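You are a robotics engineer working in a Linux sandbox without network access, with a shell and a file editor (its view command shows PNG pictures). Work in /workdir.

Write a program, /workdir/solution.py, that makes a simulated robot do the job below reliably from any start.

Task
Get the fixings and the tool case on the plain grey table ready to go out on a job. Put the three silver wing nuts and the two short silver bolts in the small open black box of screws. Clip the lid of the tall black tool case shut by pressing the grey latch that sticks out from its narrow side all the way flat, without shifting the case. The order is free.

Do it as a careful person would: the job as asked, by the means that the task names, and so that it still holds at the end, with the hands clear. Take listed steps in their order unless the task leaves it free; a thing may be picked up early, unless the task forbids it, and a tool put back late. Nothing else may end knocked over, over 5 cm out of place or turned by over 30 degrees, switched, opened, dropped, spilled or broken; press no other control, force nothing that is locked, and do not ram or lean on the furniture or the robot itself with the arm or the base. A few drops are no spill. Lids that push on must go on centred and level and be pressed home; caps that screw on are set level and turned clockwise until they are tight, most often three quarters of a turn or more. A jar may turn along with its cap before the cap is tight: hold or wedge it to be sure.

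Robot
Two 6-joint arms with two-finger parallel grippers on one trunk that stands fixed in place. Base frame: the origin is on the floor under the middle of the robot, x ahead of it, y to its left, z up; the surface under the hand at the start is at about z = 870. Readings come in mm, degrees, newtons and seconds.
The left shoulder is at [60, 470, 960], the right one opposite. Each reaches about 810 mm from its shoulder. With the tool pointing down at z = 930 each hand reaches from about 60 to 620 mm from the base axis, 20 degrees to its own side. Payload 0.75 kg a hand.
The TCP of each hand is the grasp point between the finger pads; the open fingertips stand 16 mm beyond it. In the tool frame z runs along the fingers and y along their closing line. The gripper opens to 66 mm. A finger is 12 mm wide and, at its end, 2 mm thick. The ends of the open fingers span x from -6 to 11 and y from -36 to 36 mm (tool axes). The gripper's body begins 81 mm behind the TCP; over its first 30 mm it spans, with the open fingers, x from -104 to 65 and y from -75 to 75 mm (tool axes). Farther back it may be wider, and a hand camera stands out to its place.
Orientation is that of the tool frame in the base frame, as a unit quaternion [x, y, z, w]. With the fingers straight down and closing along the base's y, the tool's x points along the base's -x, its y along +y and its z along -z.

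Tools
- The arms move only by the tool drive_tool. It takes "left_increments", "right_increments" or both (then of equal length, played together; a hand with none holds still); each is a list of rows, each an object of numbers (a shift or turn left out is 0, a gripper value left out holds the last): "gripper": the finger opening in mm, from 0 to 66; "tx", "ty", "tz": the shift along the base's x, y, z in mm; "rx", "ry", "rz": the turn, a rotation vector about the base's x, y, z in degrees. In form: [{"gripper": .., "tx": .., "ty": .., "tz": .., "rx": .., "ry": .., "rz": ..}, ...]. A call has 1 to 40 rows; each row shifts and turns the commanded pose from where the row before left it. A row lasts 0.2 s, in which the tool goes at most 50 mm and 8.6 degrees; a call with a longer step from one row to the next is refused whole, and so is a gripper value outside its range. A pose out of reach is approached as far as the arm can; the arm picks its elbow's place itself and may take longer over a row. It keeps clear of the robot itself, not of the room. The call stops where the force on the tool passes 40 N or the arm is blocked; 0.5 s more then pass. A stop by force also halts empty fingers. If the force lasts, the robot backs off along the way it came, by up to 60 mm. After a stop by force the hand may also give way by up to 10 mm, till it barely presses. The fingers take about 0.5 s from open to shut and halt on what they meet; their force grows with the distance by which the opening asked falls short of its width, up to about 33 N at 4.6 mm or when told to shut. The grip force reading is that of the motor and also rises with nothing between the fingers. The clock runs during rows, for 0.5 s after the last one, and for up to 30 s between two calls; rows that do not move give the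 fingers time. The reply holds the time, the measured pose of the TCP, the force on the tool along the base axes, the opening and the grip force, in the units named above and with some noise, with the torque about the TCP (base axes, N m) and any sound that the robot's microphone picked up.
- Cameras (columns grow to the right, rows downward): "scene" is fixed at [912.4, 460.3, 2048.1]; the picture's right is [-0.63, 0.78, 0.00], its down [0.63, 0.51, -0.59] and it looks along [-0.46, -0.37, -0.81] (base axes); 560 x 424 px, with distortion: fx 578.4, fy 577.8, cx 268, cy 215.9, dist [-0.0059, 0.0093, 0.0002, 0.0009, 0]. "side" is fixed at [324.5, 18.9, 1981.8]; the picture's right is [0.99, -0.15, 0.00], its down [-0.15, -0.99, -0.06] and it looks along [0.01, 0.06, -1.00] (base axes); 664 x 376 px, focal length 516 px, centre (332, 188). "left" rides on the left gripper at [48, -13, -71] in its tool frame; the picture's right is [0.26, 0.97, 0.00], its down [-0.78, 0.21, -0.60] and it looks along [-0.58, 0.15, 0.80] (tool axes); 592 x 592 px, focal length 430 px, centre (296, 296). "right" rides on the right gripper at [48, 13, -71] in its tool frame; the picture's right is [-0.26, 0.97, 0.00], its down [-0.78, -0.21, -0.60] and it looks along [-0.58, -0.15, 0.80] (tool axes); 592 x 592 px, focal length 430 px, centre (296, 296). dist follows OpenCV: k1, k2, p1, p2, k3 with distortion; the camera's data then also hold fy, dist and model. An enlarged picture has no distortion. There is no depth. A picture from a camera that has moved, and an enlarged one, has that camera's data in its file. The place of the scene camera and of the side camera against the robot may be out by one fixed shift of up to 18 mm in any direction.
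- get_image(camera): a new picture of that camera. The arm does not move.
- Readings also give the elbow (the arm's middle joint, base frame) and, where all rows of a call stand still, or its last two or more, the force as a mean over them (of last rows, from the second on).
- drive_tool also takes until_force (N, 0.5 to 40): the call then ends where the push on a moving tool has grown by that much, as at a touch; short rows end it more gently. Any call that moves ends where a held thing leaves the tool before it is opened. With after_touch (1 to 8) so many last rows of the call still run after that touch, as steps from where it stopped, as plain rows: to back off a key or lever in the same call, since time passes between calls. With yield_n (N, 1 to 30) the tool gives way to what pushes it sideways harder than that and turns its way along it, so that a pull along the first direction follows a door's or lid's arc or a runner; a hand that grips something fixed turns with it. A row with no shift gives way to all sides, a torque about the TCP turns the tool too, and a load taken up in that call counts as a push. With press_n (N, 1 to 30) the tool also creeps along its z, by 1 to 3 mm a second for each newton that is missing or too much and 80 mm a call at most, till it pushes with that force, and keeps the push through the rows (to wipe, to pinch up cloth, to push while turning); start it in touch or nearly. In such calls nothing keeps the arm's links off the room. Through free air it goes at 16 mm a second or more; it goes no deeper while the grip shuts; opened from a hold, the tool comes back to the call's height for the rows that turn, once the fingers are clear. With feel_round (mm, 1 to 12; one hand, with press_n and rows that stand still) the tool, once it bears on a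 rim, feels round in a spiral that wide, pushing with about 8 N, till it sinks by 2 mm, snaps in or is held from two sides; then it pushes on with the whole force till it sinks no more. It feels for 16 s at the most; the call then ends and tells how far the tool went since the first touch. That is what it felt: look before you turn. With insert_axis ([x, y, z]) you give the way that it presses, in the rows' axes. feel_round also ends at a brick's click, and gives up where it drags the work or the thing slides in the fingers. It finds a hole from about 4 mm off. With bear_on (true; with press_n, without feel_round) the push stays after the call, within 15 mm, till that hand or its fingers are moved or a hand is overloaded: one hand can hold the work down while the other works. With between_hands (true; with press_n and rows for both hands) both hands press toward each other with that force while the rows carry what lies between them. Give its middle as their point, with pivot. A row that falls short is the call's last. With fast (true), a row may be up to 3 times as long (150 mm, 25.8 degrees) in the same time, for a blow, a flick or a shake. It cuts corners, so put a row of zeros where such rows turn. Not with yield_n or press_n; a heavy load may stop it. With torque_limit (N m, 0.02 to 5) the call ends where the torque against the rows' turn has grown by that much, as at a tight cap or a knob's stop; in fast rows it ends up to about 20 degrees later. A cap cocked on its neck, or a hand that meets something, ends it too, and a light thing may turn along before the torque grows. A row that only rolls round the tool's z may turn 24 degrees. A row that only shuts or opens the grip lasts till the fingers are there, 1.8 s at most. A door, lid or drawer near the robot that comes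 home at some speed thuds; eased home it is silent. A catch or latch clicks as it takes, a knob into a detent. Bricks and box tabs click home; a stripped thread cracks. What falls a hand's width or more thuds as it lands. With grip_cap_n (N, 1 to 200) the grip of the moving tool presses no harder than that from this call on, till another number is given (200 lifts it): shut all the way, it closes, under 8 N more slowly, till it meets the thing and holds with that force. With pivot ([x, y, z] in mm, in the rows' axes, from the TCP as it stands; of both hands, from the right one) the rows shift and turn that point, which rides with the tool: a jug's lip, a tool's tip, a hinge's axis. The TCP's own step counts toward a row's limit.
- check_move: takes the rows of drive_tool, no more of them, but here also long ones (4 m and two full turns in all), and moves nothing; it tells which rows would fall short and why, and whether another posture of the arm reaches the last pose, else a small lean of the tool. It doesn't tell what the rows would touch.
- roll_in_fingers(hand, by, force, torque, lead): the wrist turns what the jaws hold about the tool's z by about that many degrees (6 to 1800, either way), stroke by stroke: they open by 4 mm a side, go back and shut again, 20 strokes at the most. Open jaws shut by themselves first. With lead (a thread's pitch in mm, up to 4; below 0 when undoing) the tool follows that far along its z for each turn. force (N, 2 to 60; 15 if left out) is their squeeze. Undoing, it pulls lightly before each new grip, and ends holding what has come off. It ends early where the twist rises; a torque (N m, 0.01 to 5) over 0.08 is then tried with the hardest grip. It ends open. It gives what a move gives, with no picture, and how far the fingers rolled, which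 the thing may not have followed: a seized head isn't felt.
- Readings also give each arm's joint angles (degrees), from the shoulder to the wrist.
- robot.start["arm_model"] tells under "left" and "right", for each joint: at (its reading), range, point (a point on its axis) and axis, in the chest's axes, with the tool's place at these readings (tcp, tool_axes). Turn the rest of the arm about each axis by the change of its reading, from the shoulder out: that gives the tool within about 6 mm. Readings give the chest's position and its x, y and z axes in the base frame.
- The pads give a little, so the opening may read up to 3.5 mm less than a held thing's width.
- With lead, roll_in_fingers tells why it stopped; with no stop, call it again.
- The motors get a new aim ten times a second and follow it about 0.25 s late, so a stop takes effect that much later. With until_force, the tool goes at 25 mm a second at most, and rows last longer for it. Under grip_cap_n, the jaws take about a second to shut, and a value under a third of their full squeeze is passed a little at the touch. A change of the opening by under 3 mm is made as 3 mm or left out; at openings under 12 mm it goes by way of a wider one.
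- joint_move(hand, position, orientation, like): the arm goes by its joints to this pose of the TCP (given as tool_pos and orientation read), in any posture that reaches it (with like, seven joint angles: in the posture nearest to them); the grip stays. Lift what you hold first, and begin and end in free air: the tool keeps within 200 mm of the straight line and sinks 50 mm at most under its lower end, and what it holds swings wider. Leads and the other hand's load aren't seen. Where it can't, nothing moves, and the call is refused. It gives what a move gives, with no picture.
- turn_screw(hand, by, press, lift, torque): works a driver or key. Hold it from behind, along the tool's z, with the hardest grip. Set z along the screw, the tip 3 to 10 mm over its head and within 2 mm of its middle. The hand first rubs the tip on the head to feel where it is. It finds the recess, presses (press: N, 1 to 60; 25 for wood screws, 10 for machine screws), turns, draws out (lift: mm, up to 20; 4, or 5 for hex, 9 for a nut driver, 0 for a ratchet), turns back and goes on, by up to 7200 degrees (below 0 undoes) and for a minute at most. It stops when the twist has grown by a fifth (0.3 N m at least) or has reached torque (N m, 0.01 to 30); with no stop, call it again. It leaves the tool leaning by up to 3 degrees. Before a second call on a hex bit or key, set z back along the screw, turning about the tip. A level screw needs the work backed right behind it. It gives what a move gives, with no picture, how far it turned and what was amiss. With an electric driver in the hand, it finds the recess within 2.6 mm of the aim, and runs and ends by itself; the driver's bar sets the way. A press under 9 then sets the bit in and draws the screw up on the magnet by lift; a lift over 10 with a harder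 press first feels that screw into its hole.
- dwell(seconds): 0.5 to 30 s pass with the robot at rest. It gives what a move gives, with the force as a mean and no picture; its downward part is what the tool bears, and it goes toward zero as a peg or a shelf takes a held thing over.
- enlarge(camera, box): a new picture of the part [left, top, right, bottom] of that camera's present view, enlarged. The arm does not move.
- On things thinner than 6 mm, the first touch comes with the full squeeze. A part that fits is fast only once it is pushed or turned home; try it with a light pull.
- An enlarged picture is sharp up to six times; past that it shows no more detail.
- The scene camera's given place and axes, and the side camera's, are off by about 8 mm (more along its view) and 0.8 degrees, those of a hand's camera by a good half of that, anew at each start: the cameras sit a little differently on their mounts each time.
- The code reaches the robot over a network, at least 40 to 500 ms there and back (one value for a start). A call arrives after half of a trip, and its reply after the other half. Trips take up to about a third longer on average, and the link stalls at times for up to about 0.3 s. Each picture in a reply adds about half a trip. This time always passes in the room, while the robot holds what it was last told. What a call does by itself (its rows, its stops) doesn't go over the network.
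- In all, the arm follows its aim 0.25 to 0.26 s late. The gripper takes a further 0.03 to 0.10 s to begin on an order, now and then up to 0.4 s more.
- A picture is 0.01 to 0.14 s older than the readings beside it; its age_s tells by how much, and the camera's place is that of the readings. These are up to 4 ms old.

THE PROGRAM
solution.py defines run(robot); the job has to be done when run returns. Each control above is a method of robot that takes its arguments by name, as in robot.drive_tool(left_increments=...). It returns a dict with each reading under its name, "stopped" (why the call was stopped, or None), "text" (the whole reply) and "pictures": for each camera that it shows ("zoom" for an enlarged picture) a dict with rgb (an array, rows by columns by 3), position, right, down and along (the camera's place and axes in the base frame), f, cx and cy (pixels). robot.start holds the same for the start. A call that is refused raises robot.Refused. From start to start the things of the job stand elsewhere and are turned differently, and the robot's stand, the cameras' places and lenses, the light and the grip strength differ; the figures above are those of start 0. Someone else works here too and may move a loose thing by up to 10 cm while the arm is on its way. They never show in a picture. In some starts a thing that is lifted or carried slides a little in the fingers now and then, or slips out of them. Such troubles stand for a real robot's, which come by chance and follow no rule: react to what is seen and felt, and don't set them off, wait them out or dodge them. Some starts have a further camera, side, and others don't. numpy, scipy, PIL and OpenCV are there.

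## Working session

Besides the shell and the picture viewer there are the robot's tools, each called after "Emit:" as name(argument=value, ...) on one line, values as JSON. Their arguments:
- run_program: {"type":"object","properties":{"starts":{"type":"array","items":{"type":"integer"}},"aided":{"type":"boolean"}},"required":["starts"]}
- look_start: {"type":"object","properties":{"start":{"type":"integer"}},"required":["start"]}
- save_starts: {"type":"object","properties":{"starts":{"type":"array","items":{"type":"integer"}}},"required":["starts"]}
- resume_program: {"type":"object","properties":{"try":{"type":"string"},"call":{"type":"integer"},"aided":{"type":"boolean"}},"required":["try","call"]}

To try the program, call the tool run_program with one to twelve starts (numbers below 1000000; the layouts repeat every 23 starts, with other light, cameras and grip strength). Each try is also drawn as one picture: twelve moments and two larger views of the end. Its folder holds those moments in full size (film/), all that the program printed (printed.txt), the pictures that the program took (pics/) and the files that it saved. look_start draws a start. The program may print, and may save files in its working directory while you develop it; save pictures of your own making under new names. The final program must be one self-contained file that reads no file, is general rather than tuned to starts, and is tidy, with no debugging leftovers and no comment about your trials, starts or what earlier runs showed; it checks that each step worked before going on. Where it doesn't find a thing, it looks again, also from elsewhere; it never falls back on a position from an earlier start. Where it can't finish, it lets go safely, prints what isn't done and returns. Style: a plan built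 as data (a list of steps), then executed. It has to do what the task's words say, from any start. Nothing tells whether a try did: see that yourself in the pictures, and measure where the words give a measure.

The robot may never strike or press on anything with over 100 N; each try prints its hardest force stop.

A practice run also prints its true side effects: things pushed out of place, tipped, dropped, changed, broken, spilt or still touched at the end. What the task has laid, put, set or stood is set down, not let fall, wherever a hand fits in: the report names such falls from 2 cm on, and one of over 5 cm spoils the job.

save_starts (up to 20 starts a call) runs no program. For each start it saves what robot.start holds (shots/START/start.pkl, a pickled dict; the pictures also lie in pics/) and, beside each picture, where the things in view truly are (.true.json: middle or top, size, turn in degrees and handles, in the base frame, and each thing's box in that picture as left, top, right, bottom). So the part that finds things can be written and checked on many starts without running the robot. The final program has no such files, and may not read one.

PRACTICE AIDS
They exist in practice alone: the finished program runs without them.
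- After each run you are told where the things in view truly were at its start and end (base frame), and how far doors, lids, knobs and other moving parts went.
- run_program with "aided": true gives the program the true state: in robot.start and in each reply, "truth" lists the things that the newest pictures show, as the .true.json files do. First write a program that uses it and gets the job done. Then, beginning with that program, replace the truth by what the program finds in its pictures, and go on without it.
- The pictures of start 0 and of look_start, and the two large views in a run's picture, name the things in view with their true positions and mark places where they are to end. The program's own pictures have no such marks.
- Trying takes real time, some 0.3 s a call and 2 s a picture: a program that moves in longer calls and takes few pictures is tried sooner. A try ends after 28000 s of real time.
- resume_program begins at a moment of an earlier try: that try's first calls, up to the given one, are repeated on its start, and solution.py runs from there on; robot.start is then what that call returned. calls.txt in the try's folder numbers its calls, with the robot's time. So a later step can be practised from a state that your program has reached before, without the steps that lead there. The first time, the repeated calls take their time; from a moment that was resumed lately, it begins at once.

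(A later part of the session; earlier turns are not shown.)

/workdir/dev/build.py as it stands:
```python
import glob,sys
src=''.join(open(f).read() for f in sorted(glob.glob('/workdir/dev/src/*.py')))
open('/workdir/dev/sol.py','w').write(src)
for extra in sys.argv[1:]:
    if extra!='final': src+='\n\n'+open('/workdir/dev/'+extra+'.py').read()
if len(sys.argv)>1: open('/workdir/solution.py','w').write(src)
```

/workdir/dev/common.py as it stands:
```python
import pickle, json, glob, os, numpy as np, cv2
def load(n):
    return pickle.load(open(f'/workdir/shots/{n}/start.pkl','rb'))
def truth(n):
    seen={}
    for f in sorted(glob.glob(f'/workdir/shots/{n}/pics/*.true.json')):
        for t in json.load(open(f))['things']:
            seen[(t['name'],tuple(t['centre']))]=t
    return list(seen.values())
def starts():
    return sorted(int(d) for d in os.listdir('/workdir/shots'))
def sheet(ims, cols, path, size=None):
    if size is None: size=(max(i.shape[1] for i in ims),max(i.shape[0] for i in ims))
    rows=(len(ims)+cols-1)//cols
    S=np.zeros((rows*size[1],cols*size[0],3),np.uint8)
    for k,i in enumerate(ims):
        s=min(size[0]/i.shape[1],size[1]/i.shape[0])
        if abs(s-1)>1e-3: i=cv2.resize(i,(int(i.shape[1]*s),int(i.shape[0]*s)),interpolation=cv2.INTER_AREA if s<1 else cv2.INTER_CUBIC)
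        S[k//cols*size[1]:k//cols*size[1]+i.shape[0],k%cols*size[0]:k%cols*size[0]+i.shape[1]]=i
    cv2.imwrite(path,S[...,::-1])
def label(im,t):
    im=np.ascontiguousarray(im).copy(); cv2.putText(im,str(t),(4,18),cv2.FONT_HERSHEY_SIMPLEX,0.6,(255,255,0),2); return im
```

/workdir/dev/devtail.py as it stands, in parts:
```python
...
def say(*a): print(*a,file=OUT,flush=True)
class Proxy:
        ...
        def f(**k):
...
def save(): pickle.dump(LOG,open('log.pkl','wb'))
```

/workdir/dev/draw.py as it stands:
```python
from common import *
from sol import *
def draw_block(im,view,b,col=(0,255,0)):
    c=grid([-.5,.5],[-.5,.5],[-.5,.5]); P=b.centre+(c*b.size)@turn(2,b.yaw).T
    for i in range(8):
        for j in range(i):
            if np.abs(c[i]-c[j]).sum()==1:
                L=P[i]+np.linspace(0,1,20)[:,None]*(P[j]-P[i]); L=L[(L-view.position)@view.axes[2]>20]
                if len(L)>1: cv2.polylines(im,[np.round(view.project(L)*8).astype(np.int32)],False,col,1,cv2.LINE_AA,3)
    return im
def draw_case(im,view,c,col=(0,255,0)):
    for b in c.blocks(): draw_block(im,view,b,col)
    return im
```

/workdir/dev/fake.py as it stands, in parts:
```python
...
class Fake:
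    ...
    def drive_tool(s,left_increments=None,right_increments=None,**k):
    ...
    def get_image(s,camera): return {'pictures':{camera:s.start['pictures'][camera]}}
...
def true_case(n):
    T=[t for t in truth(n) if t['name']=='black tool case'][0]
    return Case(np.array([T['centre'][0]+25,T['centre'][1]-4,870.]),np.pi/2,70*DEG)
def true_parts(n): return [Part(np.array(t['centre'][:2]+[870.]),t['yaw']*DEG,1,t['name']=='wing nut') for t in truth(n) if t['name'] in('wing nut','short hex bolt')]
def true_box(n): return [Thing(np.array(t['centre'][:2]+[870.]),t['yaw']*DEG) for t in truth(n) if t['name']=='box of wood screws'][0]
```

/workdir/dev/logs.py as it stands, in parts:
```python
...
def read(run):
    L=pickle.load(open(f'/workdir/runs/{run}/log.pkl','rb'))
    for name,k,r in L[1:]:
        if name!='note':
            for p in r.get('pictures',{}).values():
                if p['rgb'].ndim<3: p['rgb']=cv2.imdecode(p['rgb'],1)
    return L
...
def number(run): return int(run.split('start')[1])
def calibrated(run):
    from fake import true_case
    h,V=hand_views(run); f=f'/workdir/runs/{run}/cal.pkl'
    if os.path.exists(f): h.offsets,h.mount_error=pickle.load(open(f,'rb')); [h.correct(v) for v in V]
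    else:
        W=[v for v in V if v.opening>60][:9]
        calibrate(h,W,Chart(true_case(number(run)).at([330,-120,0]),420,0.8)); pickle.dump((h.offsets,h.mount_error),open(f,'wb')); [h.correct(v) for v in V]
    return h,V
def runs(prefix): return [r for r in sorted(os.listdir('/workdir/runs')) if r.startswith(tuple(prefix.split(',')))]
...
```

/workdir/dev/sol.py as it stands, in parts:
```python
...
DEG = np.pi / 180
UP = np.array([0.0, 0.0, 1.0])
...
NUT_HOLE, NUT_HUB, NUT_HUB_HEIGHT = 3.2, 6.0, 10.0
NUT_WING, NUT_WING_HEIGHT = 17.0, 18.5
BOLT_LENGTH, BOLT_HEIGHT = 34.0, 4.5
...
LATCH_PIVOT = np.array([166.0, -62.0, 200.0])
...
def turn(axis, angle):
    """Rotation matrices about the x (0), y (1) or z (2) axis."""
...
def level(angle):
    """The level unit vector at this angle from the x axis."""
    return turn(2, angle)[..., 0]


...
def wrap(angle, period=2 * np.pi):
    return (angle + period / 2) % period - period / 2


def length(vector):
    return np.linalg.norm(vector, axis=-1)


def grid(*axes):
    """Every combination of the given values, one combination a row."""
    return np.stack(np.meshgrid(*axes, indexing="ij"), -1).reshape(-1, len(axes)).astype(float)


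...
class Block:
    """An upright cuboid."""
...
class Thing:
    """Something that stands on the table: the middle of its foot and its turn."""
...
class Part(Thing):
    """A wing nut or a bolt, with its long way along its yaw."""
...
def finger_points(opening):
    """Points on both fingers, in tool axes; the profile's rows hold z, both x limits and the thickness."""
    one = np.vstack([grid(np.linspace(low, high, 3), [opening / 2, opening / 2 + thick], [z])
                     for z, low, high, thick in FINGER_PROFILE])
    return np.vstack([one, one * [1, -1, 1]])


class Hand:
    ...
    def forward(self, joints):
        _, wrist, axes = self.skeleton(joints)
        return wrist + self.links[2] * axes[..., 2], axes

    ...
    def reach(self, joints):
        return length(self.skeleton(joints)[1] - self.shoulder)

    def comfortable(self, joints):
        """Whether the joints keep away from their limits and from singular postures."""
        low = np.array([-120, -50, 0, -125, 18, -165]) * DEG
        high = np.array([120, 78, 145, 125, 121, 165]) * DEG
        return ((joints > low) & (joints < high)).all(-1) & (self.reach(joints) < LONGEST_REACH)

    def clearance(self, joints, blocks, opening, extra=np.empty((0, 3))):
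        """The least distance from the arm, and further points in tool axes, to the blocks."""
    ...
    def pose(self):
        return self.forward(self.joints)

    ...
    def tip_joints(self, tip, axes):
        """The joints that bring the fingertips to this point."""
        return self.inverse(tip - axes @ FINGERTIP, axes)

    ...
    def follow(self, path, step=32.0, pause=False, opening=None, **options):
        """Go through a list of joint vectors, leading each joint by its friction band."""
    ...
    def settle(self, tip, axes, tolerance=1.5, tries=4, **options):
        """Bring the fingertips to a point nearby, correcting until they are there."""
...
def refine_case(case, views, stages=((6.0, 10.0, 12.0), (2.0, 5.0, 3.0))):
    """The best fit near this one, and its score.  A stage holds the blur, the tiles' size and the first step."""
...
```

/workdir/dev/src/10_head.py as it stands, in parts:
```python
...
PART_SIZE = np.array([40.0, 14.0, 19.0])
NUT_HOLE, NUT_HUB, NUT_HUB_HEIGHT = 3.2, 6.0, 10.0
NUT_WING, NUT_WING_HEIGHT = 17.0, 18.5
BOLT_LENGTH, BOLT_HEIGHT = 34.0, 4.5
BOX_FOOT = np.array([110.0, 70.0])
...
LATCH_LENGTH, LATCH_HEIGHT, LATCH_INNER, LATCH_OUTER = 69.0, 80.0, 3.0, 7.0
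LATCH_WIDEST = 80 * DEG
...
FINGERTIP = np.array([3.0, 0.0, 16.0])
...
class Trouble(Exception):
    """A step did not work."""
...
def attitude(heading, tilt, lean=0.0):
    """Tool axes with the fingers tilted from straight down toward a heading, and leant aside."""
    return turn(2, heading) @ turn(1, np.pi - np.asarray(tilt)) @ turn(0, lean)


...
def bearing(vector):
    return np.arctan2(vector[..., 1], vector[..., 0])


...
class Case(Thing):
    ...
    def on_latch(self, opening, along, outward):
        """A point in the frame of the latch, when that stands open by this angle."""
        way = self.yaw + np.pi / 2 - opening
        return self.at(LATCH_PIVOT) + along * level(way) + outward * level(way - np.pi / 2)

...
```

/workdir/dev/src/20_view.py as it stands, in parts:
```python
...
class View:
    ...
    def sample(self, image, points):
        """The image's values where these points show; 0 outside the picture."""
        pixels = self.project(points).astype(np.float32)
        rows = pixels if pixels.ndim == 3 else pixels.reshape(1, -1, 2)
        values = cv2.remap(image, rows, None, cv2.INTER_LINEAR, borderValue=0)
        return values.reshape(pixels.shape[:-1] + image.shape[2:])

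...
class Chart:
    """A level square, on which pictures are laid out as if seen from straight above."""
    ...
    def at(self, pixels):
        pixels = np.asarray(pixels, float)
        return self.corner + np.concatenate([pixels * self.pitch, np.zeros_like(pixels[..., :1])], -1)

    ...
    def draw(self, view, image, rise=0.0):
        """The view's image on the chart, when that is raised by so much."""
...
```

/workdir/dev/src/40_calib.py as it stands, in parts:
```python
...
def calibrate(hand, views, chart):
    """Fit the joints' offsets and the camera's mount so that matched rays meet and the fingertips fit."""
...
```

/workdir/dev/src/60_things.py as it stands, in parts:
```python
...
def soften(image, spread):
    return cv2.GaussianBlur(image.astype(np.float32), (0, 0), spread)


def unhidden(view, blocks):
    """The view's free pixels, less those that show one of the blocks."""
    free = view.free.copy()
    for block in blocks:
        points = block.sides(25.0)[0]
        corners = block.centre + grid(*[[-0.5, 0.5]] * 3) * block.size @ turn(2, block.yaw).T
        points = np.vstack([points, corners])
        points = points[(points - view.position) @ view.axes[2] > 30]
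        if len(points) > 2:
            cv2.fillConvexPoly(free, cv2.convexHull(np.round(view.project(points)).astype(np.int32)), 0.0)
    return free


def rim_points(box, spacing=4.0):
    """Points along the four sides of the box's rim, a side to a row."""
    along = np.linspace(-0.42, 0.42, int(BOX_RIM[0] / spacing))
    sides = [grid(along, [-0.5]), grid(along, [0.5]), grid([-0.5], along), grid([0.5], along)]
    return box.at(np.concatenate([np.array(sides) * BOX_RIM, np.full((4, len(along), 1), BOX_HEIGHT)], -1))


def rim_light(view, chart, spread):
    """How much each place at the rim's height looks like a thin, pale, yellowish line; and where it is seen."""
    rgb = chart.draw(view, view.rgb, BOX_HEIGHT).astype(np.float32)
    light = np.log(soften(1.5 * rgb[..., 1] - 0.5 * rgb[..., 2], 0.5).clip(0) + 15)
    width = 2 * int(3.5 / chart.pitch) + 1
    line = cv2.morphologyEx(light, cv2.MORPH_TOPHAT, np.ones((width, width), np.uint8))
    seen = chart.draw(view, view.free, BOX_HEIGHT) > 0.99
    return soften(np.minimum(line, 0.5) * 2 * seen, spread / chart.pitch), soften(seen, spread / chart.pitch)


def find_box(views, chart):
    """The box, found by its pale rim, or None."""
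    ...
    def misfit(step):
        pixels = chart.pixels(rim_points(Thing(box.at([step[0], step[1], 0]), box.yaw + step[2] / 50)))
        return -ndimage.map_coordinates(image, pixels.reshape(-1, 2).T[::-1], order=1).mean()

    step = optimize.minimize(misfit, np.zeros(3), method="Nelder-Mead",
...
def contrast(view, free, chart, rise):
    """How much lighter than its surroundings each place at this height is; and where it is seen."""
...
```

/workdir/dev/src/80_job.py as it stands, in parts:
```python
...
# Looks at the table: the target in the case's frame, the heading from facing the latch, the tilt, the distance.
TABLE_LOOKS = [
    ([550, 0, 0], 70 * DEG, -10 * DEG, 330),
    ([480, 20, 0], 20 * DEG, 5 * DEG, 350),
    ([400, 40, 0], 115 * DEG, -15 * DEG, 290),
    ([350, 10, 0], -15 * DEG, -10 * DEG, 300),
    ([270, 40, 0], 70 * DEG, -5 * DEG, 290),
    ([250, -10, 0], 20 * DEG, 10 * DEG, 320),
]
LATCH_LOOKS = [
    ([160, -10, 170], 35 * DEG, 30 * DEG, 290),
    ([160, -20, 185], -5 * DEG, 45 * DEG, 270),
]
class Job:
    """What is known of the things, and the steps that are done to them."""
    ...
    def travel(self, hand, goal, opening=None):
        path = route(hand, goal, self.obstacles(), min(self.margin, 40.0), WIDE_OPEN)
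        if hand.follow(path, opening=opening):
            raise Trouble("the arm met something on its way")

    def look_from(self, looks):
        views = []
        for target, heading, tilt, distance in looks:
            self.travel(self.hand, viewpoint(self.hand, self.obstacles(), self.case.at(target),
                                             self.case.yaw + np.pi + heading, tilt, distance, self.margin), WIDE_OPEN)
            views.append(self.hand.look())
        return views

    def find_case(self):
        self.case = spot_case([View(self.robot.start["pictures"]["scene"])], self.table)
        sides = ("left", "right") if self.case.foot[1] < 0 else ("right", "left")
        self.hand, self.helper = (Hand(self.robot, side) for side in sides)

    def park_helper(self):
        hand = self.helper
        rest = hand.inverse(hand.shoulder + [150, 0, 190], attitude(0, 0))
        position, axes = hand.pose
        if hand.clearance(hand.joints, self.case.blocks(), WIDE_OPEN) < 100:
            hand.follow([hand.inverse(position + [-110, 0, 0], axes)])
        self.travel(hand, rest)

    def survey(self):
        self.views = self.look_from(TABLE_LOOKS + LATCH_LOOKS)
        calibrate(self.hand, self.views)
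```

```bash
cd /workdir/dev; cat >> src/60_things.py <<'E'


def table_rise(views, chart):
    """How far above the chart the views' patterns agree best: that is where the table's top lies."""
    patterns = []
    for view in views:
        light = np.log(view.grey + 15)
        detail = soften(light, 1.0) - soften(light, 4.0)
        patterns.append(detail / np.sqrt(soften(detail ** 2, 6.0) + 1e-4) * view.free)

    def discord(rise):
        drawn = np.array([chart.draw(view, pattern, rise) for view, pattern in zip(views, patterns)])
        return (drawn ** 2).sum() - (drawn.sum(0) ** 2).sum()

    coarse = min(np.arange(-39.0, 40.0, 3.0), key=discord)
    return optimize.minimize_scalar(discord, bounds=(coarse - 3, coarse + 3), options=dict(xatol=0.2)).x


def values_at(image, chart, points):
    pixels = np.moveaxis(chart.pixels(points), -1, 0)[::-1]
    return ndimage.map_coordinates(image, pixels, order=1)


def peaks(scores, chart, least):
    """The scores that are the highest within a part's reach and pass the least, with their places."""
    rows, columns = np.nonzero((scores > least) & (scores == ndimage.maximum_filter(scores, int(24 / chart.pitch))))
    return list(zip(scores[rows, columns], chart.at(np.c_[columns, rows])))


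def steepness(view, chart):
    sight = view.position - chart.at(grid(*[np.arange(chart.size)] * 2)[:, ::-1])
    return (sight[:, 2] / length(sight)).reshape(chart.size, chart.size).astype(np.float32)


def find_nuts(views, frees, chart):
    """Wing nuts that stand upright: a light ring round a dark hole, with a light wing to either side."""
    steps = np.arange(-int(8.5 / chart.pitch), int(8.5 / chart.pitch) + 1) * chart.pitch
    radius = np.hypot(steps, steps[:, None])
    disc = np.float32(radius < 8.5)
    ring = soften(np.select([radius < NUT_HOLE, radius < NUT_HUB], [-1.0, 1.0], -0.2), 0.6 / chart.pitch)
    ring = (ring - ring[disc > 0].mean()) * disc
    ring /= np.linalg.norm(ring)
    lights, votes, weights = [], 0, 0
    for view, free in zip(views, frees):
        light, seen = contrast(view, free, chart, NUT_HUB_HEIGHT)
        light = soften(light, 0.5 / chart.pitch)
        spread = cv2.filter2D(light ** 2, -1, disc) - cv2.filter2D(light, -1, disc) ** 2 / disc.sum()
        weight = cv2.erode(seen, np.uint8(radius < NUT_HUB)) * steepness(view, chart) ** 4
        votes += weight * cv2.filter2D(light, -1, ring) / np.sqrt(spread + 0.06 ** 2 * disc.sum())
        weights += weight
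        lights.append(light)
    nuts, yaws = [], np.arange(0, 180, 2) * DEG
    along = np.r_[-np.linspace(9, NUT_WING + 1, 8), np.linspace(9, NUT_WING + 1, 8)]
    heights = np.interp(np.abs(along), [NUT_HUB, NUT_WING - 1], [NUT_HUB_HEIGHT, NUT_WING_HEIGHT])
    for score, foot in peaks(votes / np.maximum(weights, 0.15), chart, 0.42):
        wings, shine = foot + along[:, None] * level(yaws)[:, None] + heights[:, None] * UP, 0
        for view, light in zip(views, lights):
            above = view.position[2] - foot[2]
            drawn = view.position + (wings - view.position) * ((above - NUT_HUB_HEIGHT) / (above - heights))[:, None]
            shine += np.clip(values_at(light, chart, drawn), -0.05, 0.4).mean(1)
        shine = ndimage.gaussian_filter1d(shine, 1.5, mode="wrap")
        nuts.append(Part(foot, yaws[shine.argmax()], score, True))
    return nuts


def find_bars(views, frees, chart):
    """Bolts, and nuts that lie on their side: short streaks of light and shade on plain ground."""
    layers = []
    for view, free in zip(views, frees):
        light, seen = contrast(view, free, chart, BOLT_HEIGHT)
        busy = soften(np.minimum(np.abs(soften(light, 0.4 / chart.pitch)), 0.2) / 0.2, 1.3 / chart.pitch)
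        layers.append(np.ma.array(busy, mask=(seen < 1) | (steepness(view, chart) < 0.3)))
    busy = np.ma.median(np.ma.stack(layers), 0).filled(0)
    rows, columns = np.nonzero(busy > 0.25)
    places = chart.at(np.c_[columns, rows])
    probes = np.vstack([grid(np.linspace(-12, 12, 5), [0], [0]), grid([-25, 25], [0], [0]),
                        grid([-12, 0, 12], [-13, 13], [0])])
    scores, turns = np.zeros((2,) + busy.shape)
    for yaw in np.arange(0, 180, 6) * DEG:
        shaft, ends, sides = np.split(values_at(busy, chart, places + (probes @ turn(2, yaw).T)[:, None]), [5, 7])
        score = (shaft.min(0) + shaft.mean(0)) / 2 - (ends.max(0) + ends.mean(0)) / 2 - sides.mean(0)
        better = score > scores[rows, columns]
        scores[rows[better], columns[better]], turns[rows[better], columns[better]] = score[better], yaw
    bars = []
    for score, foot in peaks(scores, chart, 0.25):
        bar = Part(foot, values_at(turns, chart, foot[None])[0], score)
        spots = grid(np.arange(-22, 23), np.arange(-8, 9), [0])
        for _ in range(3):
            weights = np.clip(values_at(busy, chart, bar.at(spots)) - 0.2, 1e-6, 0.15)
            slices = weights.reshape(45, 17)
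            middles, filled = slices @ spots[:17, 1] / slices.sum(1), np.minimum(slices.sum(1), 0.6)
            slope, side = np.polyfit(spots[::17, 0], middles, 1, w=filled)
            bar = Part(bar.at([filled @ spots[::17, 0] / filled.sum(), side, 0]), bar.yaw + slope, score)
        bars.append(bar)
    return bars


def find_parts(views, chart, blocks):
    """The wing nuts and bolts that the views show on the chart, the surest first."""
    frees = [unhidden(view, blocks) for view in views]
    parts = []
    for found in (find_nuts(views, frees, chart), find_bars(views, frees, chart)):
        for part in sorted(found, key=lambda part: -part.score):
            if all(length(part.foot - other.foot) > (20 if other.upright_nut else 12) for other in parts):
                parts.append(part)
    return parts
E
python3 - <<'E'
s=open('src/60_things.py').read()
s=s.replace("""        pixels = chart.pixels(rim_points(Thing(box.at([step[0], step[1], 0]), box.yaw + step[2] / 50)))
        return -ndimage.map_coordinates(image, pixels.reshape(-1, 2).T[::-1], order=1).mean()
""","""        return -values_at(image, chart, rim_points(Thing(box.at([step[0], step[1], 0]), box.yaw + step[2] / 50))).mean()
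""")
open('src/60_things.py','w').write(s)
s=open('src/80_job.py').read()
a=s.index('TABLE_LOOKS = ['); b=s.index('LATCH_LOOKS = [')
s=s[:a]+'''TABLE_LOOKS = [
    ([540, 150, 0], -45 * DEG, -10 * DEG, 400),
    ([420, 120, 0], -45 * DEG, -30 * DEG, 370),
    ([350, 0, 0], -15 * DEG, -20 * DEG, 370),
    ([480, 30, 0], 25 * DEG, -20 * DEG, 340),
    ([420, 80, 0], 140 * DEG, -25 * DEG, 400),
    ([330, 140, 0], 150 * DEG, -30 * DEG, 370),
    ([270, 0, 0], 70 * DEG, -5 * DEG, 330),
    ([260, 110, 0], 25 * DEG, -10 * DEG, 340),
]
'''+s[b:]
open('src/80_job.py','w').write(s)
E
python3 build.py; cat > t_parts.py <<'E'
from logs import *
from fake import true_case,true_box,true_parts
import time,sys
for run in runs(sys.argv[1]):
    h,V=calibrated(run); V=V[:10]; n=number(run); c=true_case(n); t0=time.time()
    r=table_rise(V,Chart(c.at([370,20,0]),240,1.0)); c.foot[2]+=r; sol.DEBUG=True
    b=find_box(V,Chart(c.at([380,20,0]),260,1.0)); tb=true_box(n); print(run,'rise %.1f'%r,b.foot-tb.foot,round(wrap(b.yaw-tb.yaw,np.pi)/DEG,1),end=' '); sol.DEBUG=False
    c,_=refine_case(c,V); print('case',round(c.yaw/DEG,1),round(c.opening/DEG,1),c.at(LATCH_PIVOT)-true_case(n).at(LATCH_PIVOT))
    blocks=[Block(k.centre,k.size+8,k.yaw) for k in c.blocks()]+[Block(b.at([0,0,26]),np.array([116,78,58.]),b.yaw)]
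    T=true_parts(n); hit=0; false=[]
    for p in find_parts(V,Chart(c.at([410,40,0]),260,1.0),blocks):
        t=min(T,key=lambda t:length(t.foot-p.foot))
        if length(t.foot-p.foot)<20: hit+=1; print('   ','N' if p.upright_nut else 'b','N' if t.upright_nut else 'b','%.2f'%p.score,(p.foot-t.foot)[:2],round(wrap(p.yaw-t.yaw*t.upright_nut,np.pi)/DEG),end='')
        else: false.append(('N' if p.upright_nut else 'b',round(float(p.score),2),(p.foot-c.foot)[:2].round().tolist()))
    print('\n    hit',hit,'false',false,'%.1fs'%(time.time()-t0))
E
python3 t_parts.py 008
```

```text
box score 0.25 008_start10 rise 4.3 [1.8 1.3 4.3] 0.1 case 89.3 64.3 [-0.2 -1.   4.3]
    N N 0.86 [-1.1  0.2] -51    N N 0.85 [-1.1 -0.8] 1    N N 0.48 [-1.1  1.2] 3    b b 0.69 [-0.8  2.2] 13    b b 0.65 [1.3 0.9] -6
    hit 5 false [('b', 0.86, [-217.0, 545.0]), ('b', 0.79, [-221.0, 404.0]), ('b', 0.78, [-220.0, 497.0]), ('b', 0.72, [-220.0, 459.0]), ('b', 0.69, [107.0, 655.0]), ('b', 0.65, [95.0, 659.0]), ('b', 0.63, [-57.0, 179.0]), ('b', 0.55, [113.0, 396.0]), ('b', 0.53, [66.0, 176.0]), ('b', 0.52, [156.0, 657.0]), ('b', 0.5, [13.0, 489.0]), ('b', 0.49, [115.0, 330.0]), ('b', 0.47, [81.0, 466.0]), ('b', 0.47, [27.0, 359.0]), ('b', 0.45, [93.0, 417.0]), ('b', 0.45, [132.0, 652.0]), ('b', 0.41, [83.0, 627.0]), ('b', 0.39, [84.0, 605.0]), ('b', 0.38, [84.0, 328.0]), ('b', 0.37, [48.0, 176.0]), ('b', 0.36, [82.0, 518.0]), ('b', 0.36, [132.0, 326.0]), ('b', 0.34, [82.0, 535.0]), ('b', 0.33, [79.0, 357.0]), ('b', 0.33, [79.0, 294.0]), ('b', 0.32, [155.0, 326.0]), ('b', 0.32, [41.0, 493.0]), ('b', 0.32, [142.0, 444.0]), ('b', 0.31, [25.0, 176.0]), ('b', 0.31, [96.0, 326.0]), ('b', 0.3, [83.0, 587.0]), ('b', 0.29, [197.0, 318.0]), ('b', 0.29, [208.0, 659.0]), ('b', 0.28, [80.0, 314.0]), ('b',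 0.28, [-27.0, 444.0]), ('b', 0.27, [79.0, 219.0]), ('b', 0.27, [-11.0, 385.0])] 5.2s
box score 0.32 008_start13 rise 7.2 [-0.8 -2.7  7.2] -0.0 case 89.8 66.1 [-3.6 -3.8  7.2]
    N N 0.71 [-2.8 -0.5] 0    N N 0.67 [-2.8 -1.5] -1    N N 0.66 [-1.8 -2.5] 1    b b 0.66 [1.8 0.4] -6    b b 0.55 [-2.3 -1.1] 19
    hit 5 false [('b', 0.94, [-222.0, 244.0]), ('b', 0.85, [-214.0, 581.0]), ('b', 0.75, [-217.0, 513.0]), ('b', 0.75, [-218.0, 497.0]), ('b', 0.75, [-218.0, 553.0]), ('b', 0.7, [17.0, 394.0]), ('b', 0.68, [-216.0, 390.0]), ('b', 0.63, [28.0, 373.0]), ('b', 0.57, [-216.0, 416.0]), ('b', 0.54, [64.0, 177.0]), ('b', 0.52, [204.0, 622.0]), ('b', 0.51, [-62.0, 179.0]), ('b', 0.5, [116.0, 656.0]), ('b', 0.46, [82.0, 647.0]), ('b', 0.45, [-86.0, 311.0]), ('b', 0.42, [82.0, 438.0]), ('b', 0.4, [83.0, 549.0]), ('b', 0.4, [81.0, 460.0]), ('b', 0.39, [119.0, 337.0]), ('b', 0.39, [83.0, 335.0]), ('b', 0.37, [84.0, 612.0]), ('b', 0.37, [166.0, 653.0]), ('b', 0.35, [-20.0, 178.0]), ('b', 0.34, [178.0, 316.0]), ('b', 0.34, [78.0, 234.0]), ('b', 0.33, [43.0, 177.0]), ('b', 0.31, [79.0, 478.0]), ('b', 0.31, [-95.0, 326.0]), ('b', 0.31, [97.0, 324.0]), ('b', 0.31, [171.0, 625.0]), ('b', 0.3, [158.0, 627.0]), ('b', 0.3, [82.0, 413.0]), ('b', 0.29, [131.0, 324.0]), ('b', 0.29, [116.0, 385.0]), ('b', 0.28, [81.0, 392.0]), ('b', 0.27, [78.0, 273.0]), ('b', 0.27, [25.0, 177.0]), ('b', 0.26, [78.0, 286.0]), ('b', 0.26, [172.0, 443.0])] 5.0s
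box score 0.31 008_start21 rise 0.1 [  1.4 -11.8   0.1] -1.2 case 89.9 68.4 [ -4.8 -11.9   0.1]
    N N 0.85 [ 0.6 -8.8] 0    N N 0.67 [-3.4 -7.8] -1    N N 0.64 [-4.4 -9.8] 5    b b 0.65 [ 0.3 -5.9] -2    b b 0.62 [-1.9 -6.4] 8
    hit 5 false [('b', 0.86, [-219.0, 169.0]), ('b', 0.73, [-218.0, 490.0]), ('b', 0.72, [-215.0, 546.0]), ('b', 0.71, [-214.0, 442.0]), ('b', 0.63, [-67.0, 179.0]), ('b', 0.61, [63.0, 178.0]), ('b', 0.6, [-2.0, 489.0]), ('b', 0.54, [47.0, 485.0]), ('b', 0.5, [72.0, 483.0]), ('b', 0.47, [-216.0, 216.0]), ('b', 0.47, [87.0, 634.0]), ('b', 0.46, [43.0, 177.0]), ('b', 0.45, [137.0, 635.0]), ('b', 0.45, [199.0, 616.0]), ('b', 0.4, [-42.0, 434.0]), ('b', 0.4, [-40.0, 461.0]), ('b', 0.39, [200.0, 641.0]), ('b', 0.39, [116.0, 392.0]), ('b', 0.39, [26.0, 177.0]), ('b', 0.38, [125.0, 444.0]), ('b', 0.38, [85.0, 551.0]), ('b', 0.36, [-11.0, 396.0]), ('b', 0.35, [160.0, 628.0]), ('b', 0.35, [84.0, 525.0]), ('b', 0.35, [79.0, 372.0]), ('b', 0.31, [28.0, 393.0]), ('b', 0.29, [-5.0, 178.0]), ('b', 0.28, [110.0, 318.0]), ('b', 0.27, [200.0, 316.0]), ('b', 0.26, [77.0, 270.0]), ('b', 0.25, [77.0, 253.0])] 5.4s
box score 0.31 008_start3 rise -1.5 [ 1.3 -2.1 -1.5] -0.0 case 91.3 75.0 [ 0.6 -4.5 -1.5]
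    N N 0.69 [ 0.1 -0.9] 0    N N 0.69 [-0.9 -1.9] -2    N N 0.52 [-0.9 -1.9] 2    b b 0.65 [ 0.6 -0.1] -9    b b 0.62 [-1.9 -0.1] 14
    hit 5 false [('b', 0.72, [-247.0, 497.0]), ('b', 0.72, [-17.0, 384.0]), ('b', 0.7, [-6.0, 354.0]), ('b', 0.7, [-225.0, 173.0]), ('b', 0.7, [161.0, 615.0]), ('b', 0.65, [4.0, 324.0]), ('b', 0.63, [-69.0, 176.0]), ('b', 0.61, [-229.0, 232.0]), ('b', 0.55, [-224.0, 577.0]), ('b', 0.55, [60.0, 180.0]), ('b', 0.54, [-227.0, 187.0]), ('b', 0.48, [77.0, 614.0]), ('b', 0.46, [189.0, 317.0]), ('b', 0.45, [129.0, 616.0]), ('b', 0.43, [175.0, 310.0]), ('b', 0.41, [76.0, 582.0]), ('b', 0.39, [-90.0, 302.0]), ('b', 0.37, [184.0, 615.0]), ('b', 0.35, [-226.0, 543.0]), ('b', 0.35, [75.0, 334.0]), ('b', 0.33, [75.0, 478.0]), ('b', 0.32, [-81.0, 392.0]), ('b', 0.32, [-206.0, 411.0]), ('b', 0.31, [199.0, 392.0]), ('b', 0.31, [75.0, 432.0]), ('b', 0.3, [109.0, 387.0]), ('b', 0.28, [73.0, 296.0]), ('b', 0.28, [124.0, 446.0]), ('b', 0.28, [97.0, 158.0]), ('b', 0.28, [-192.0, 334.0]), ('b', 0.27, [41.0, 178.0]), ('b', 0.26, [76.0, 530.0]), ('b', 0.26, [76.0, 462.0]), ('b', 0.26, [28.0, 177.0])] 4.6s
box score 0.27 008_start4 rise -2.1 [-2.5 -1.5 -2.1] 0.6 case 91.1 73.2 [-2.7 -1.2 -2.1]
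    N N 0.92 [-3.1 -0.1] 1    N N 0.85 [-4.1  0.9] 0    N N 0.70 [-2.1  1.9] 71    b b 0.72 [-1.2  2.9] -14    b b 0.66 [-5.2  0.7] 6
    hit 5 false [('N', 0.54, [146.0, 663.0]), ('b', 0.77, [17.0, 344.0]), ('b', 0.68, [-20.0, 405.0]), ('b', 0.61, [-220.0, 595.0]), ('b', 0.55, [-3.0, 376.0]), ('b', 0.54, [-67.0, 178.0]), ('b', 0.53, [87.0, 657.0]), ('b', 0.53, [185.0, 306.0]), ('b', 0.48, [189.0, 621.0]), ('b', 0.45, [78.0, 411.0]), ('b', 0.45, [58.0, 180.0]), ('b', 0.45, [-69.0, 405.0]), ('b', 0.44, [112.0, 340.0]), ('b', 0.42, [-47.0, 180.0]), ('b', 0.41, [77.0, 631.0]), ('b', 0.41, [78.0, 341.0]), ('b', 0.41, [113.0, 398.0]), ('b', 0.39, [76.0, 462.0]), ('b', 0.39, [-24.0, 179.0]), ('b', 0.38, [184.0, 447.0]), ('b', 0.38, [-74.0, 310.0]), ('b', 0.38, [75.0, 531.0]), ('b', 0.38, [165.0, 310.0]), ('b', 0.37, [177.0, 655.0]), ('b', 0.34, [-178.0, 340.0]), ('b', 0.32, [74.0, 289.0]), ('b', 0.31, [74.0, 257.0]), ('b', 0.31, [75.0, 217.0]), ('b', 0.29, [-96.0, 347.0]), ('b', 0.29, [74.0, 237.0]), ('b', 0.28, [40.0, 179.0]), ('b', 0.27, [24.0, 179.0]), ('b', 0.27, [146.0, 447.0]), ('b', 0.27, [137.0, 639.0]), ('b', 0.26, [-212.0, 528.0])] 5.2s
box score 0.30 008_start7 rise 1.5 [-5.6 -8.   1.5] -0.2 case 89.5 68.9 [ -7.7 -10.3   1.5]
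    N N 0.58 [-1.5 -6.4] -2    N N 0.46 [-7.5 -6.4] 1    b b 0.66 [-4.  -5.3] 1    b b 0.65 [-3.3 -1.8] -11
    hit 4 false [('b', 0.82, [-214.0, 172.0]), ('b', 0.74, [-29.0, 298.0]), ('b', 0.71, [-207.0, 582.0]), ('b', 0.6, [-59.0, 180.0]), ('b', 0.6, [-55.0, 397.0]), ('b', 0.57, [-14.0, 360.0]), ('b', 0.57, [205.0, 619.0]), ('b', 0.57, [-213.0, 457.0]), ('b', 0.52, [-32.0, 391.0]), ('b', 0.49, [202.0, 303.0]), ('b', 0.45, [183.0, 300.0]), ('b', 0.43, [92.0, 333.0]), ('b', 0.43, [88.0, 647.0]), ('b', 0.42, [-170.0, 345.0]), ('b', 0.41, [64.0, 180.0]), ('b', 0.41, [86.0, 461.0]), ('b', 0.4, [85.0, 442.0]), ('b', 0.4, [126.0, 655.0]), ('b', 0.37, [87.0, 578.0]), ('b', 0.35, [88.0, 629.0]), ('b', 0.35, [-169.0, 385.0]), ('b', 0.33, [125.0, 395.0]), ('b', 0.33, [85.0, 423.0]), ('b', 0.33, [47.0, 178.0]), ('b', 0.33, [80.0, 289.0]), ('b', 0.32, [151.0, 315.0]), ('b', 0.31, [80.0, 224.0]), ('b', 0.31, [80.0, 254.0]), ('b', 0.3, [25.0, 178.0]), ('b', 0.3, [80.0, 238.0]), ('b', 0.3, [-201.0, 522.0]), ('b', 0.3, [84.0, 493.0]), ('b', 0.29, [86.0, 548.0]), ('b', 0.29, [85.0, 522.0]), ('b', 0.27, [200.0, 444.0])] 5.0s
```

```bash
cd /workdir/dev; python3 - <<'E'
from logs import *
from fake import true_case,true_box,true_parts
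ims=[]
for run,ks,r in [('008_start10',[1,3],4.3),('008_start4',[2,4],-2.1),('008_start7',[2,1],1.5)]:
    h,V=calibrated(run); T=true_parts(number(run))
    for k in ks:
        ch=Chart(T[k].foot+[0,0,r+8],32,0.3); row=[ch.draw(v,v.rgb) for v in V if v.sample(v.free,T[k].foot[None])[0]>0.9][:7]
        row=[np.clip(x*1.4,0,255).astype(np.uint8) for x in row]
        ims+=row+[np.zeros_like(row[0])]*(7-len(row))
sheet(ims,7,'/workdir/view/a.png')
E
```

```text
(no output)
```

View /workdir/view/a.png

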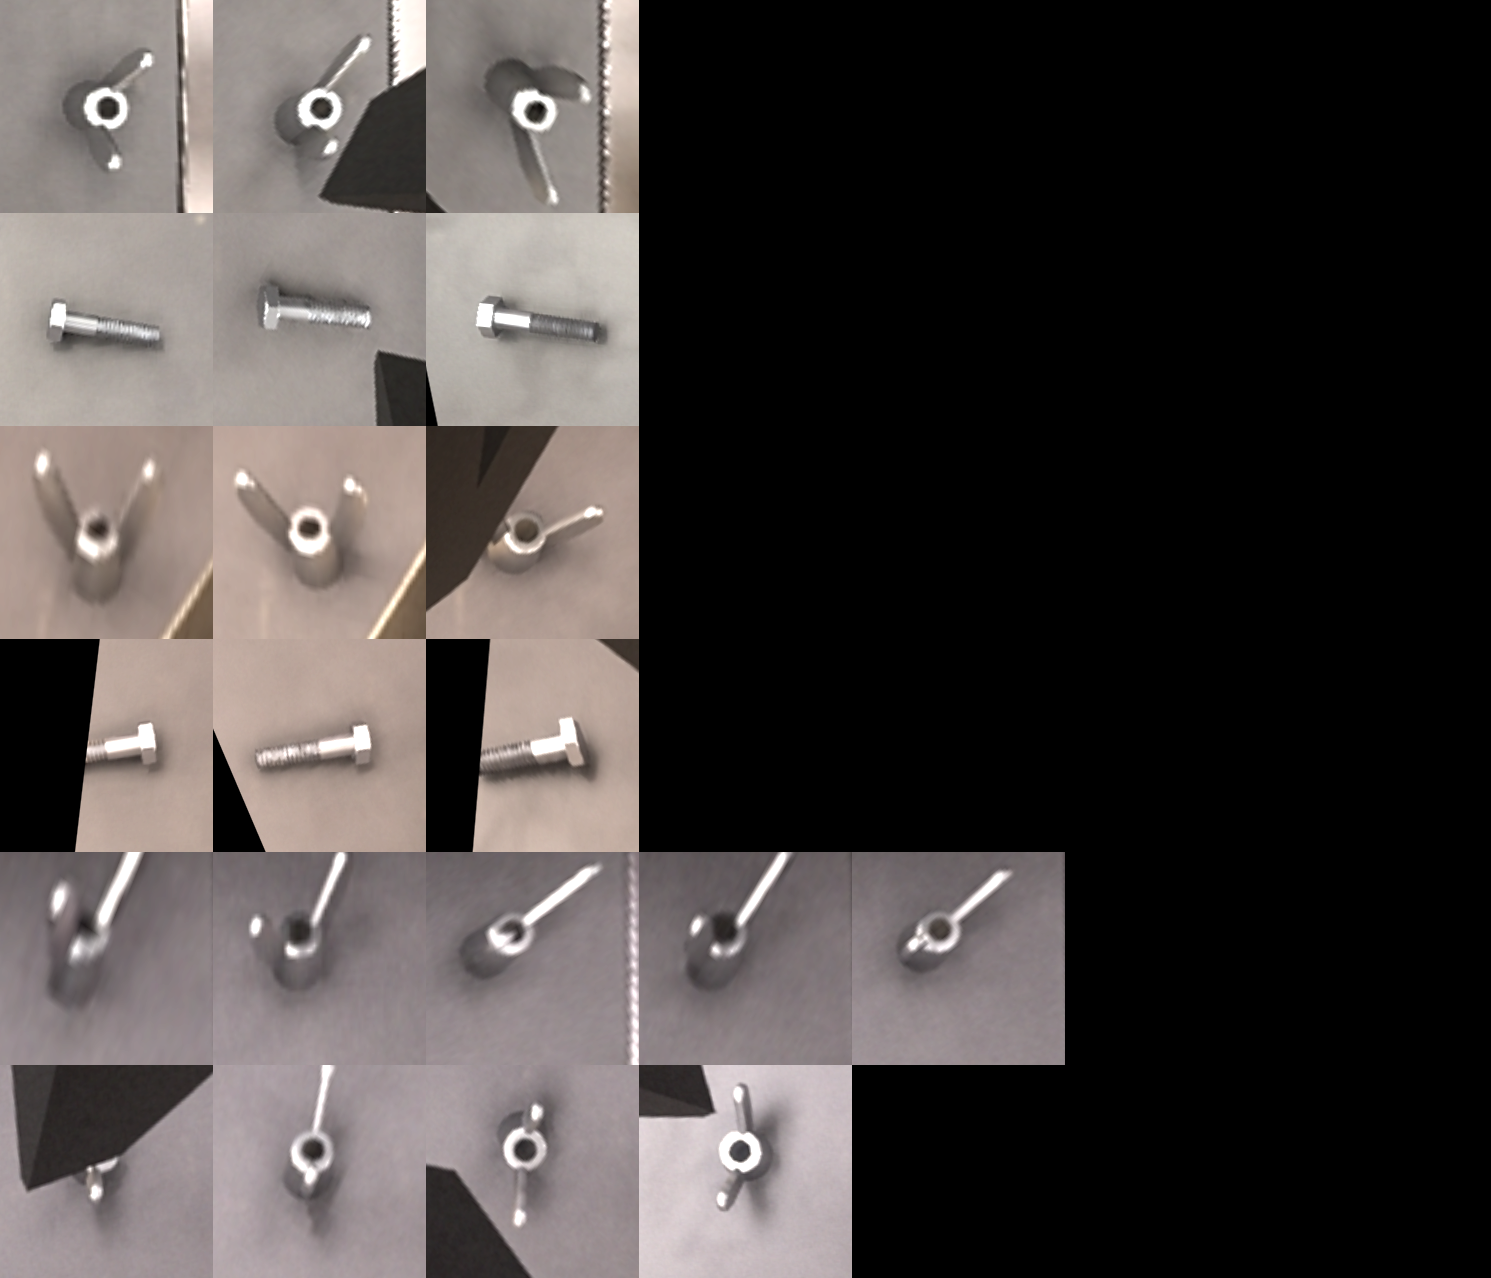

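```bash
cd /workdir/dev; python3 - <<'E'
s=open('src/60_things.py').read()
a=s.index("    nuts, yaws = [], np.arange"); b=s.index("def find_parts")
s=s[:a]+'''    nuts, yaws = [], np.arange(0, 360, 2) * DEG
    for score, foot in peaks(votes / np.maximum(weights, 0.15), chart, 0.42):
        tips, shine = foot + NUT_WING * level(yaws) + NUT_WING_HEIGHT * UP, 0
        for view, glint in zip(views, glints):
            above = view.position[2] - foot[2]
            drawn = view.position + (tips - view.position) * (above - NUT_HUB_HEIGHT) / (above - NUT_WING_HEIGHT)
            on_ring = length((drawn - foot)[:, :2]) < NUT_HUB + 2
            shine += np.where(on_ring, 0.08, np.minimum(values_at(glint, chart, drawn), 0.3))
        shine = np.sqrt(shine + 0.02).reshape(2, -1).sum(0)
        nuts.append(Part(foot, yaws[ndimage.gaussian_filter1d(shine, 2, mode="wrap").argmax()], score, True))
    return nuts


def find_bars(views, frees, chart):
    """Bolts, and nuts that lie on their side: short streaks of light and shade on plain ground."""
    layers, glints = [], []
    for view, free in zip(views, frees):
        light, seen = contrast(view, free, chart, BOLT_HEIGHT)
        light, unseen = soften(light, 0.4 / chart.pitch), (seen < 1) | (steepness(view, chart) < 0.3)
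        layers.append(np.ma.array(soften(np.minimum(np.abs(light), 0.2) / 0.2, 1.3 / chart.pitch), mask=unseen))
        glints.append(np.ma.array(np.clip(light - 0.06, 0, 0.2) / 0.2, mask=unseen))
    fused, glint = np.ma.median(np.ma.stack(layers), 0), np.ma.stack(glints).mean(0).filled(0)
    busy, beside = fused.filled(0), fused.filled(0.3)
    beyond = ndimage.maximum_filter(fused.filled(0.5), int(7 / chart.pitch))
    rows, columns = np.nonzero(busy > 0.25)
    places = chart.at(np.c_[columns, rows])
    probes = [(busy, grid(np.linspace(-12, 12, 5), [0], [0])), (beyond, grid([-27, 27], [0], [0])),
              (beside, grid([-12, 0, 12], [-13, 13], [0]))]
    scores, turns = np.zeros((2,) + busy.shape)
    for yaw in np.arange(0, 180, 6) * DEG:
        shaft, ends, sides = (values_at(image, chart, places + (offsets @ turn(2, yaw).T)[:, None])
                              for image, offsets in probes)
        score = (shaft.min(0) + shaft.mean(0)) / 2 - ends.mean(0) - sides.mean(0)
        better = score > scores[rows, columns]
        scores[rows[better], columns[better]], turns[rows[better], columns[better]] = score[better], yaw
    bars, spots = [], grid(np.arange(-22, 23), np.arange(-8, 9), [0]).reshape(45, 17, 3)
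    for score, foot in peaks(scores, chart, 0.25):
        bar = Part(foot, values_at(turns, chart, foot[None])[0], score)
        for _ in range(3):
            weights = np.clip(values_at(busy, chart, bar.at(spots)) - 0.2, 1e-6, 0.15)
            middles, filled = weights @ spots[0, :, 1] / weights.sum(1), np.minimum(weights.sum(1), 0.6)
            slope, side = np.polyfit(spots[:, 0, 0], middles, 1, w=filled)
            bar = Part(bar.at([filled @ spots[:, 0, 0] / filled.sum(), side, 0]), bar.yaw + slope, score)
        bar.score *= min(values_at(glint, chart, bar.at(spots[5:-5, 4:-4])).mean() / 0.08, 1)
        if bar.score > 0.25:
            bars.append(bar)
    return bars


'''+s[b:]
s=s.replace("    lights, votes, weights = [], 0, 0","    glints, votes, weights = [], 0, 0")
s=s.replace("        lights.append(light)\n","        glints.append(soften(narrow_light(light, chart), 0.8 / chart.pitch))\n")
s=s.replace('''    width = 2 * int(3.5 / chart.pitch) + 1
    line = cv2.morphologyEx(light, cv2.MORPH_TOPHAT, np.ones((width, width), np.uint8))
''','''    line = narrow_light(light, chart)
''')
s=s.replace('''def unhidden(''','''def narrow_light(image, chart):
    """What stands out light in spots and lines of a few millimetres' width."""
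    width = 2 * int(3.5 / chart.pitch) + 1
    return cv2.morphologyEx(image, cv2.MORPH_TOPHAT, np.ones((width, width), np.uint8))


def unhidden(''')
open('src/60_things.py','w').write(s)
s=open('src/10_head.py').read()
s=s.replace("3.2, 6.0, 10.0","3.2, 6.0, 8.0").replace("17.0, 18.5","17.0, 16.5").replace("34.0, 4.5","34.0, 3.0")
open('src/10_head.py','w').write(s)
s=open('t_parts.py').read()
s=s.replace("(p.foot-c.foot)[:2].round().tolist()","*(p.foot-c.foot)[:2].round().astype(int).tolist()").replace("'false',false","'false',len(false),sorted(false,key=lambda f:-f[1])[:7]")
open('t_parts.py','w').write(s)
s=open('src/80_job.py').read()
s=s[:s.index("    def survey")]+'''    def table_chart(self, pitch=1.0):
        return Chart(self.case.at([410, 40, 0]), 260, pitch)

    def survey(self):
        self.views = self.look_from(TABLE_LOOKS + LATCH_LOOKS)
        calibrate(self.hand, self.views, Chart(self.case.at([330, -120, 0]), 420, 0.8))
        self.table += table_rise(self.views, self.table_chart())
        self.case.foot[2] = self.table
        self.case, _ = refine_case(self.case, self.views)
        self.margin = 25.0

    def latch_sweep(self, radius=60.0):
        """Joint vectors that take the shut fingertips in beside the latch and round its arc."""
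        case, hand = self.case, self.hand
        tips = np.array([case.on_latch(angle, radius, LATCH_OUTER + 2)
                         for angle in np.linspace(LATCH_WIDEST + 10 * DEG, 0, 19)])
        tips = np.vstack([tips[0] + 45 * level(case.yaw), tips])
        choices = grid(np.arange(-20, 51, 5) * DEG, np.arange(45, 91, 5) * DEG)
        axes = attitude(case.yaw + np.pi + choices[:, :1], choices[:, 1:])
        sweeps = hand.tip_joints(tips, np.broadcast_to(axes, (len(choices), len(tips), 3, 3)))
        costs = length(choices - [0, 70 * DEG]) + np.maximum(hand.reach(sweeps).max(1) - 540, 0) / 60
        costs[~hand.comfortable(sweeps).all(1)] = np.inf
        costs[hand.clearance(sweeps[:, -1], case.blocks()[:2], 0.0) < 8] = np.inf
        if not np.isfinite(costs.min()):
            raise Trouble("the latch is out of reach")
        return sweeps[costs.argmin()]
'''
open('src/80_job.py','w').write(s)
E
cat > exp_latch.py <<'E'
def run(robot):
    P=Proxy(robot); job=Job(P)
    def tr(tag):
        T=P.get_image(camera='scene').get('truth') or P.drive_tool(left_increments=[{}])['truth']
        say('TR',tag,[(t['name'][-5:],t.get('pivot',t['centre'])[:2],t.get('now',t.get('yaw'))) for t in T if 'case' in t['name']],'tip',job.hand.tip)
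    try:
        job.find_case(); job.park_helper(); job.survey(); h=job.hand
        say('off',h.offsets/DEG,h.mount_error,'table',job.table); say(job.case, job.case.at(LATCH_PIVOT))
        S=job.latch_sweep(); p,a=h.forward(S[0]); say('hd',bearing(a[:,1])/DEG-90,'tilt',np.degrees(np.arccos(-a[2,2])),'reach',h.reach(S).max())
        job.travel(h,S[0],0.0); h.follow(S[1:2],step=14); tipof=lambda q:h.forward(q)[0]+h.forward(q)[1]@FINGERTIP
        say('err',h.tip-tipof(S[1])); h.settle(tipof(S[1]),a); tr('start')
        for k in (2,6,10,14,17):
            e={2:6,6:10,10:14,14:17,17:20}[k]; h.follow(S[k:e],step=6); say('err',h.tip-tipof(S[e-1])); tr(90-5*(e-2))
        t0=tipof(S[-1])
        for d in (1.5,3):
            h.follow(h.line(t0-d*level(job.case.yaw),a),step=3); say('err',h.tip-t0); tr('push%g'%d)
        h.follow(h.line(t0+50*level(job.case.yaw),a)); tr('off')
        job.case.opening=0.; V=job.look_from(LATCH_LOOKS); c,_=refine_case(job.case,V); say(c,c.at(LATCH_PIVOT))
        job.box=find_box(job.views,job.table_chart())
        for u,v,hd,tl in((560,130,-10,5),(215,150,-40,30)):
            g=job.case.at([u,v,0]); a=attitude(hd*DEG,tl*DEG); low=-((finger_points(30.)-FINGERTIP)@a.T)[:,2].min()
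            job.travel(h,h.tip_joints(g+75*UP,a),30.); say('err',h.tip-g-75*UP); h.settle(g+40*UP,a); h.follow(h.line(g+(low+12)*UP,a),step=10); say('err',h.tip-g-(low+12)*UP)
            for d in (4,1,-2,-5):
                h.follow(h.line(g+(low+d)*UP,a),step=4); lo=(h.pose[0]+finger_points(30.)@h.pose[1].T)[:,2].min(); say('TOUCH',d,'lowest %.1f'%(lo-job.table),(h.tip-g)[:2])
            h.follow(h.line(g+80*UP,a)); say('err',h.tip-g-80*UP)
    except Exception: say(traceback.format_exc()); print('EXC')
    finally: save()
E
python3 build.py devtail exp_latch; python3 t_parts.py 008
```

```text
box score 0.25 008_start10 rise 4.3 [1.8 1.3 4.3] 0.1 case 89.3 64.3 [-0.2 -1.   4.3]
    N N 0.82 [-0.1  0.2] 1    N N 0.78 [-0.1  0.2] 5    N N 0.63 [-0.1  0.2] 1    b b 0.67 [-0.8  2.1] 11    b b 0.54 [1.5 0.8] -7
    hit 5 false 7 [('b', 0.46, 84, 650), ('b', 0.32, 208, 661), ('b', 0.32, 116, 330), ('b', 0.32, 85, 606), ('b', 0.28, 149, 644), ('b', 0.27, 143, 444), ('b', 0.25, 84, 528)] 5.5s
box score 0.32 008_start13 rise 7.2 [-0.8 -2.7  7.2] -0.0 case 89.8 66.1 [-3.6 -3.8  7.2]
    N N 0.85 [-2.8 -0.5] 0    N N 0.81 [-1.8 -1.5] 1    N N 0.80 [-0.8 -2.5] 1    b b 0.60 [1.5 0.2] -7    b b 0.51 [-1.8 -1.5] 20
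    hit 5 false 9 [('b', 0.46, 204, 623), ('b', 0.42, -215, 581), ('b', 0.41, 83, 647), ('b', 0.39, 116, 656), ('b', 0.32, 148, 644), ('b', 0.32, 86, 627), ('b', 0.31, 82, 457)] 5.0s
box score 0.31 008_start21 rise 0.1 [  1.4 -11.8   0.1] -1.2 case 89.9 68.4 [ -4.8 -11.9   0.1]
    N N 0.87 [ 1.6 -8.8] -2    N N 0.84 [-2.4 -8.8] -1    N N 0.74 [ -2.4 -10.8] 1    b b 0.60 [-2.1 -6.4] 7    b b 0.57 [ 0.3 -6. ] -5
    hit 5 false 2 [('b', 0.36, 204, 622), ('b', 0.29, 86, 551)] 5.4s
box score 0.31 008_start3 rise -1.5 [ 1.3 -2.1 -1.5] -0.0 case 91.3 75.0 [ 0.6 -4.5 -1.5]
    N N 0.80 [ 0.1 -1.9] 0    N N 0.78 [ 0.1 -1.9] 0    N N 0.55 [ 1.1 -2.9] 0    b b 0.57 [ 0.8 -0.6] -10    b b 0.55 [-1.8 -0.3] 13
    hit 5 false 4 [('b', 0.43, 189, 316), ('b', 0.33, 200, 393), ('b', 0.3, 79, 586), ('b', 0.26, -228, 170)] 4.7s
box score 0.27 008_start4 rise -2.1 [-2.5 -1.5 -2.1] 0.6 case 91.1 73.2 [-2.7 -1.2 -2.1]
    N N 0.90 [-3.1  0.9] -1    N N 0.86 [-3.1  0.9] 2    N N 0.72 [-3.1 -1.1] -1    b b 0.60 [-5.5  1. ] 4    b b 0.46 [-1.2  1.8] -14
    hit 5 false 10 [('N', 0.54, 148, 663), ('b', 0.51, 88, 657), ('b', 0.46, 187, 304), ('b', 0.36, 79, 411), ('b', 0.34, 84, 334), ('b', 0.33, 179, 655), ('b', 0.3, 189, 446)] 5.2s
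box score 0.30 008_start7 rise 1.5 [-5.6 -8.   1.5] -0.2 case 89.5 68.9 [ -7.7 -10.3   1.5]
    N N 0.78 [-1.5 -6.4] -2    N N 0.54 [-5.5 -8.4] -3    b b 0.65 [-3.9 -5.1] 2    b b 0.28 [-1.5 -2.5] -7
    hit 4 false 9 [('b', 0.5, 206, 620), ('N', 0.49, 224, 670), ('b', 0.37, 127, 655), ('b', 0.35, 184, 300), ('b', 0.33, 93, 333), ('b', 0.32, 89, 649), ('b', 0.28, 87, 460)] 4.9s
```

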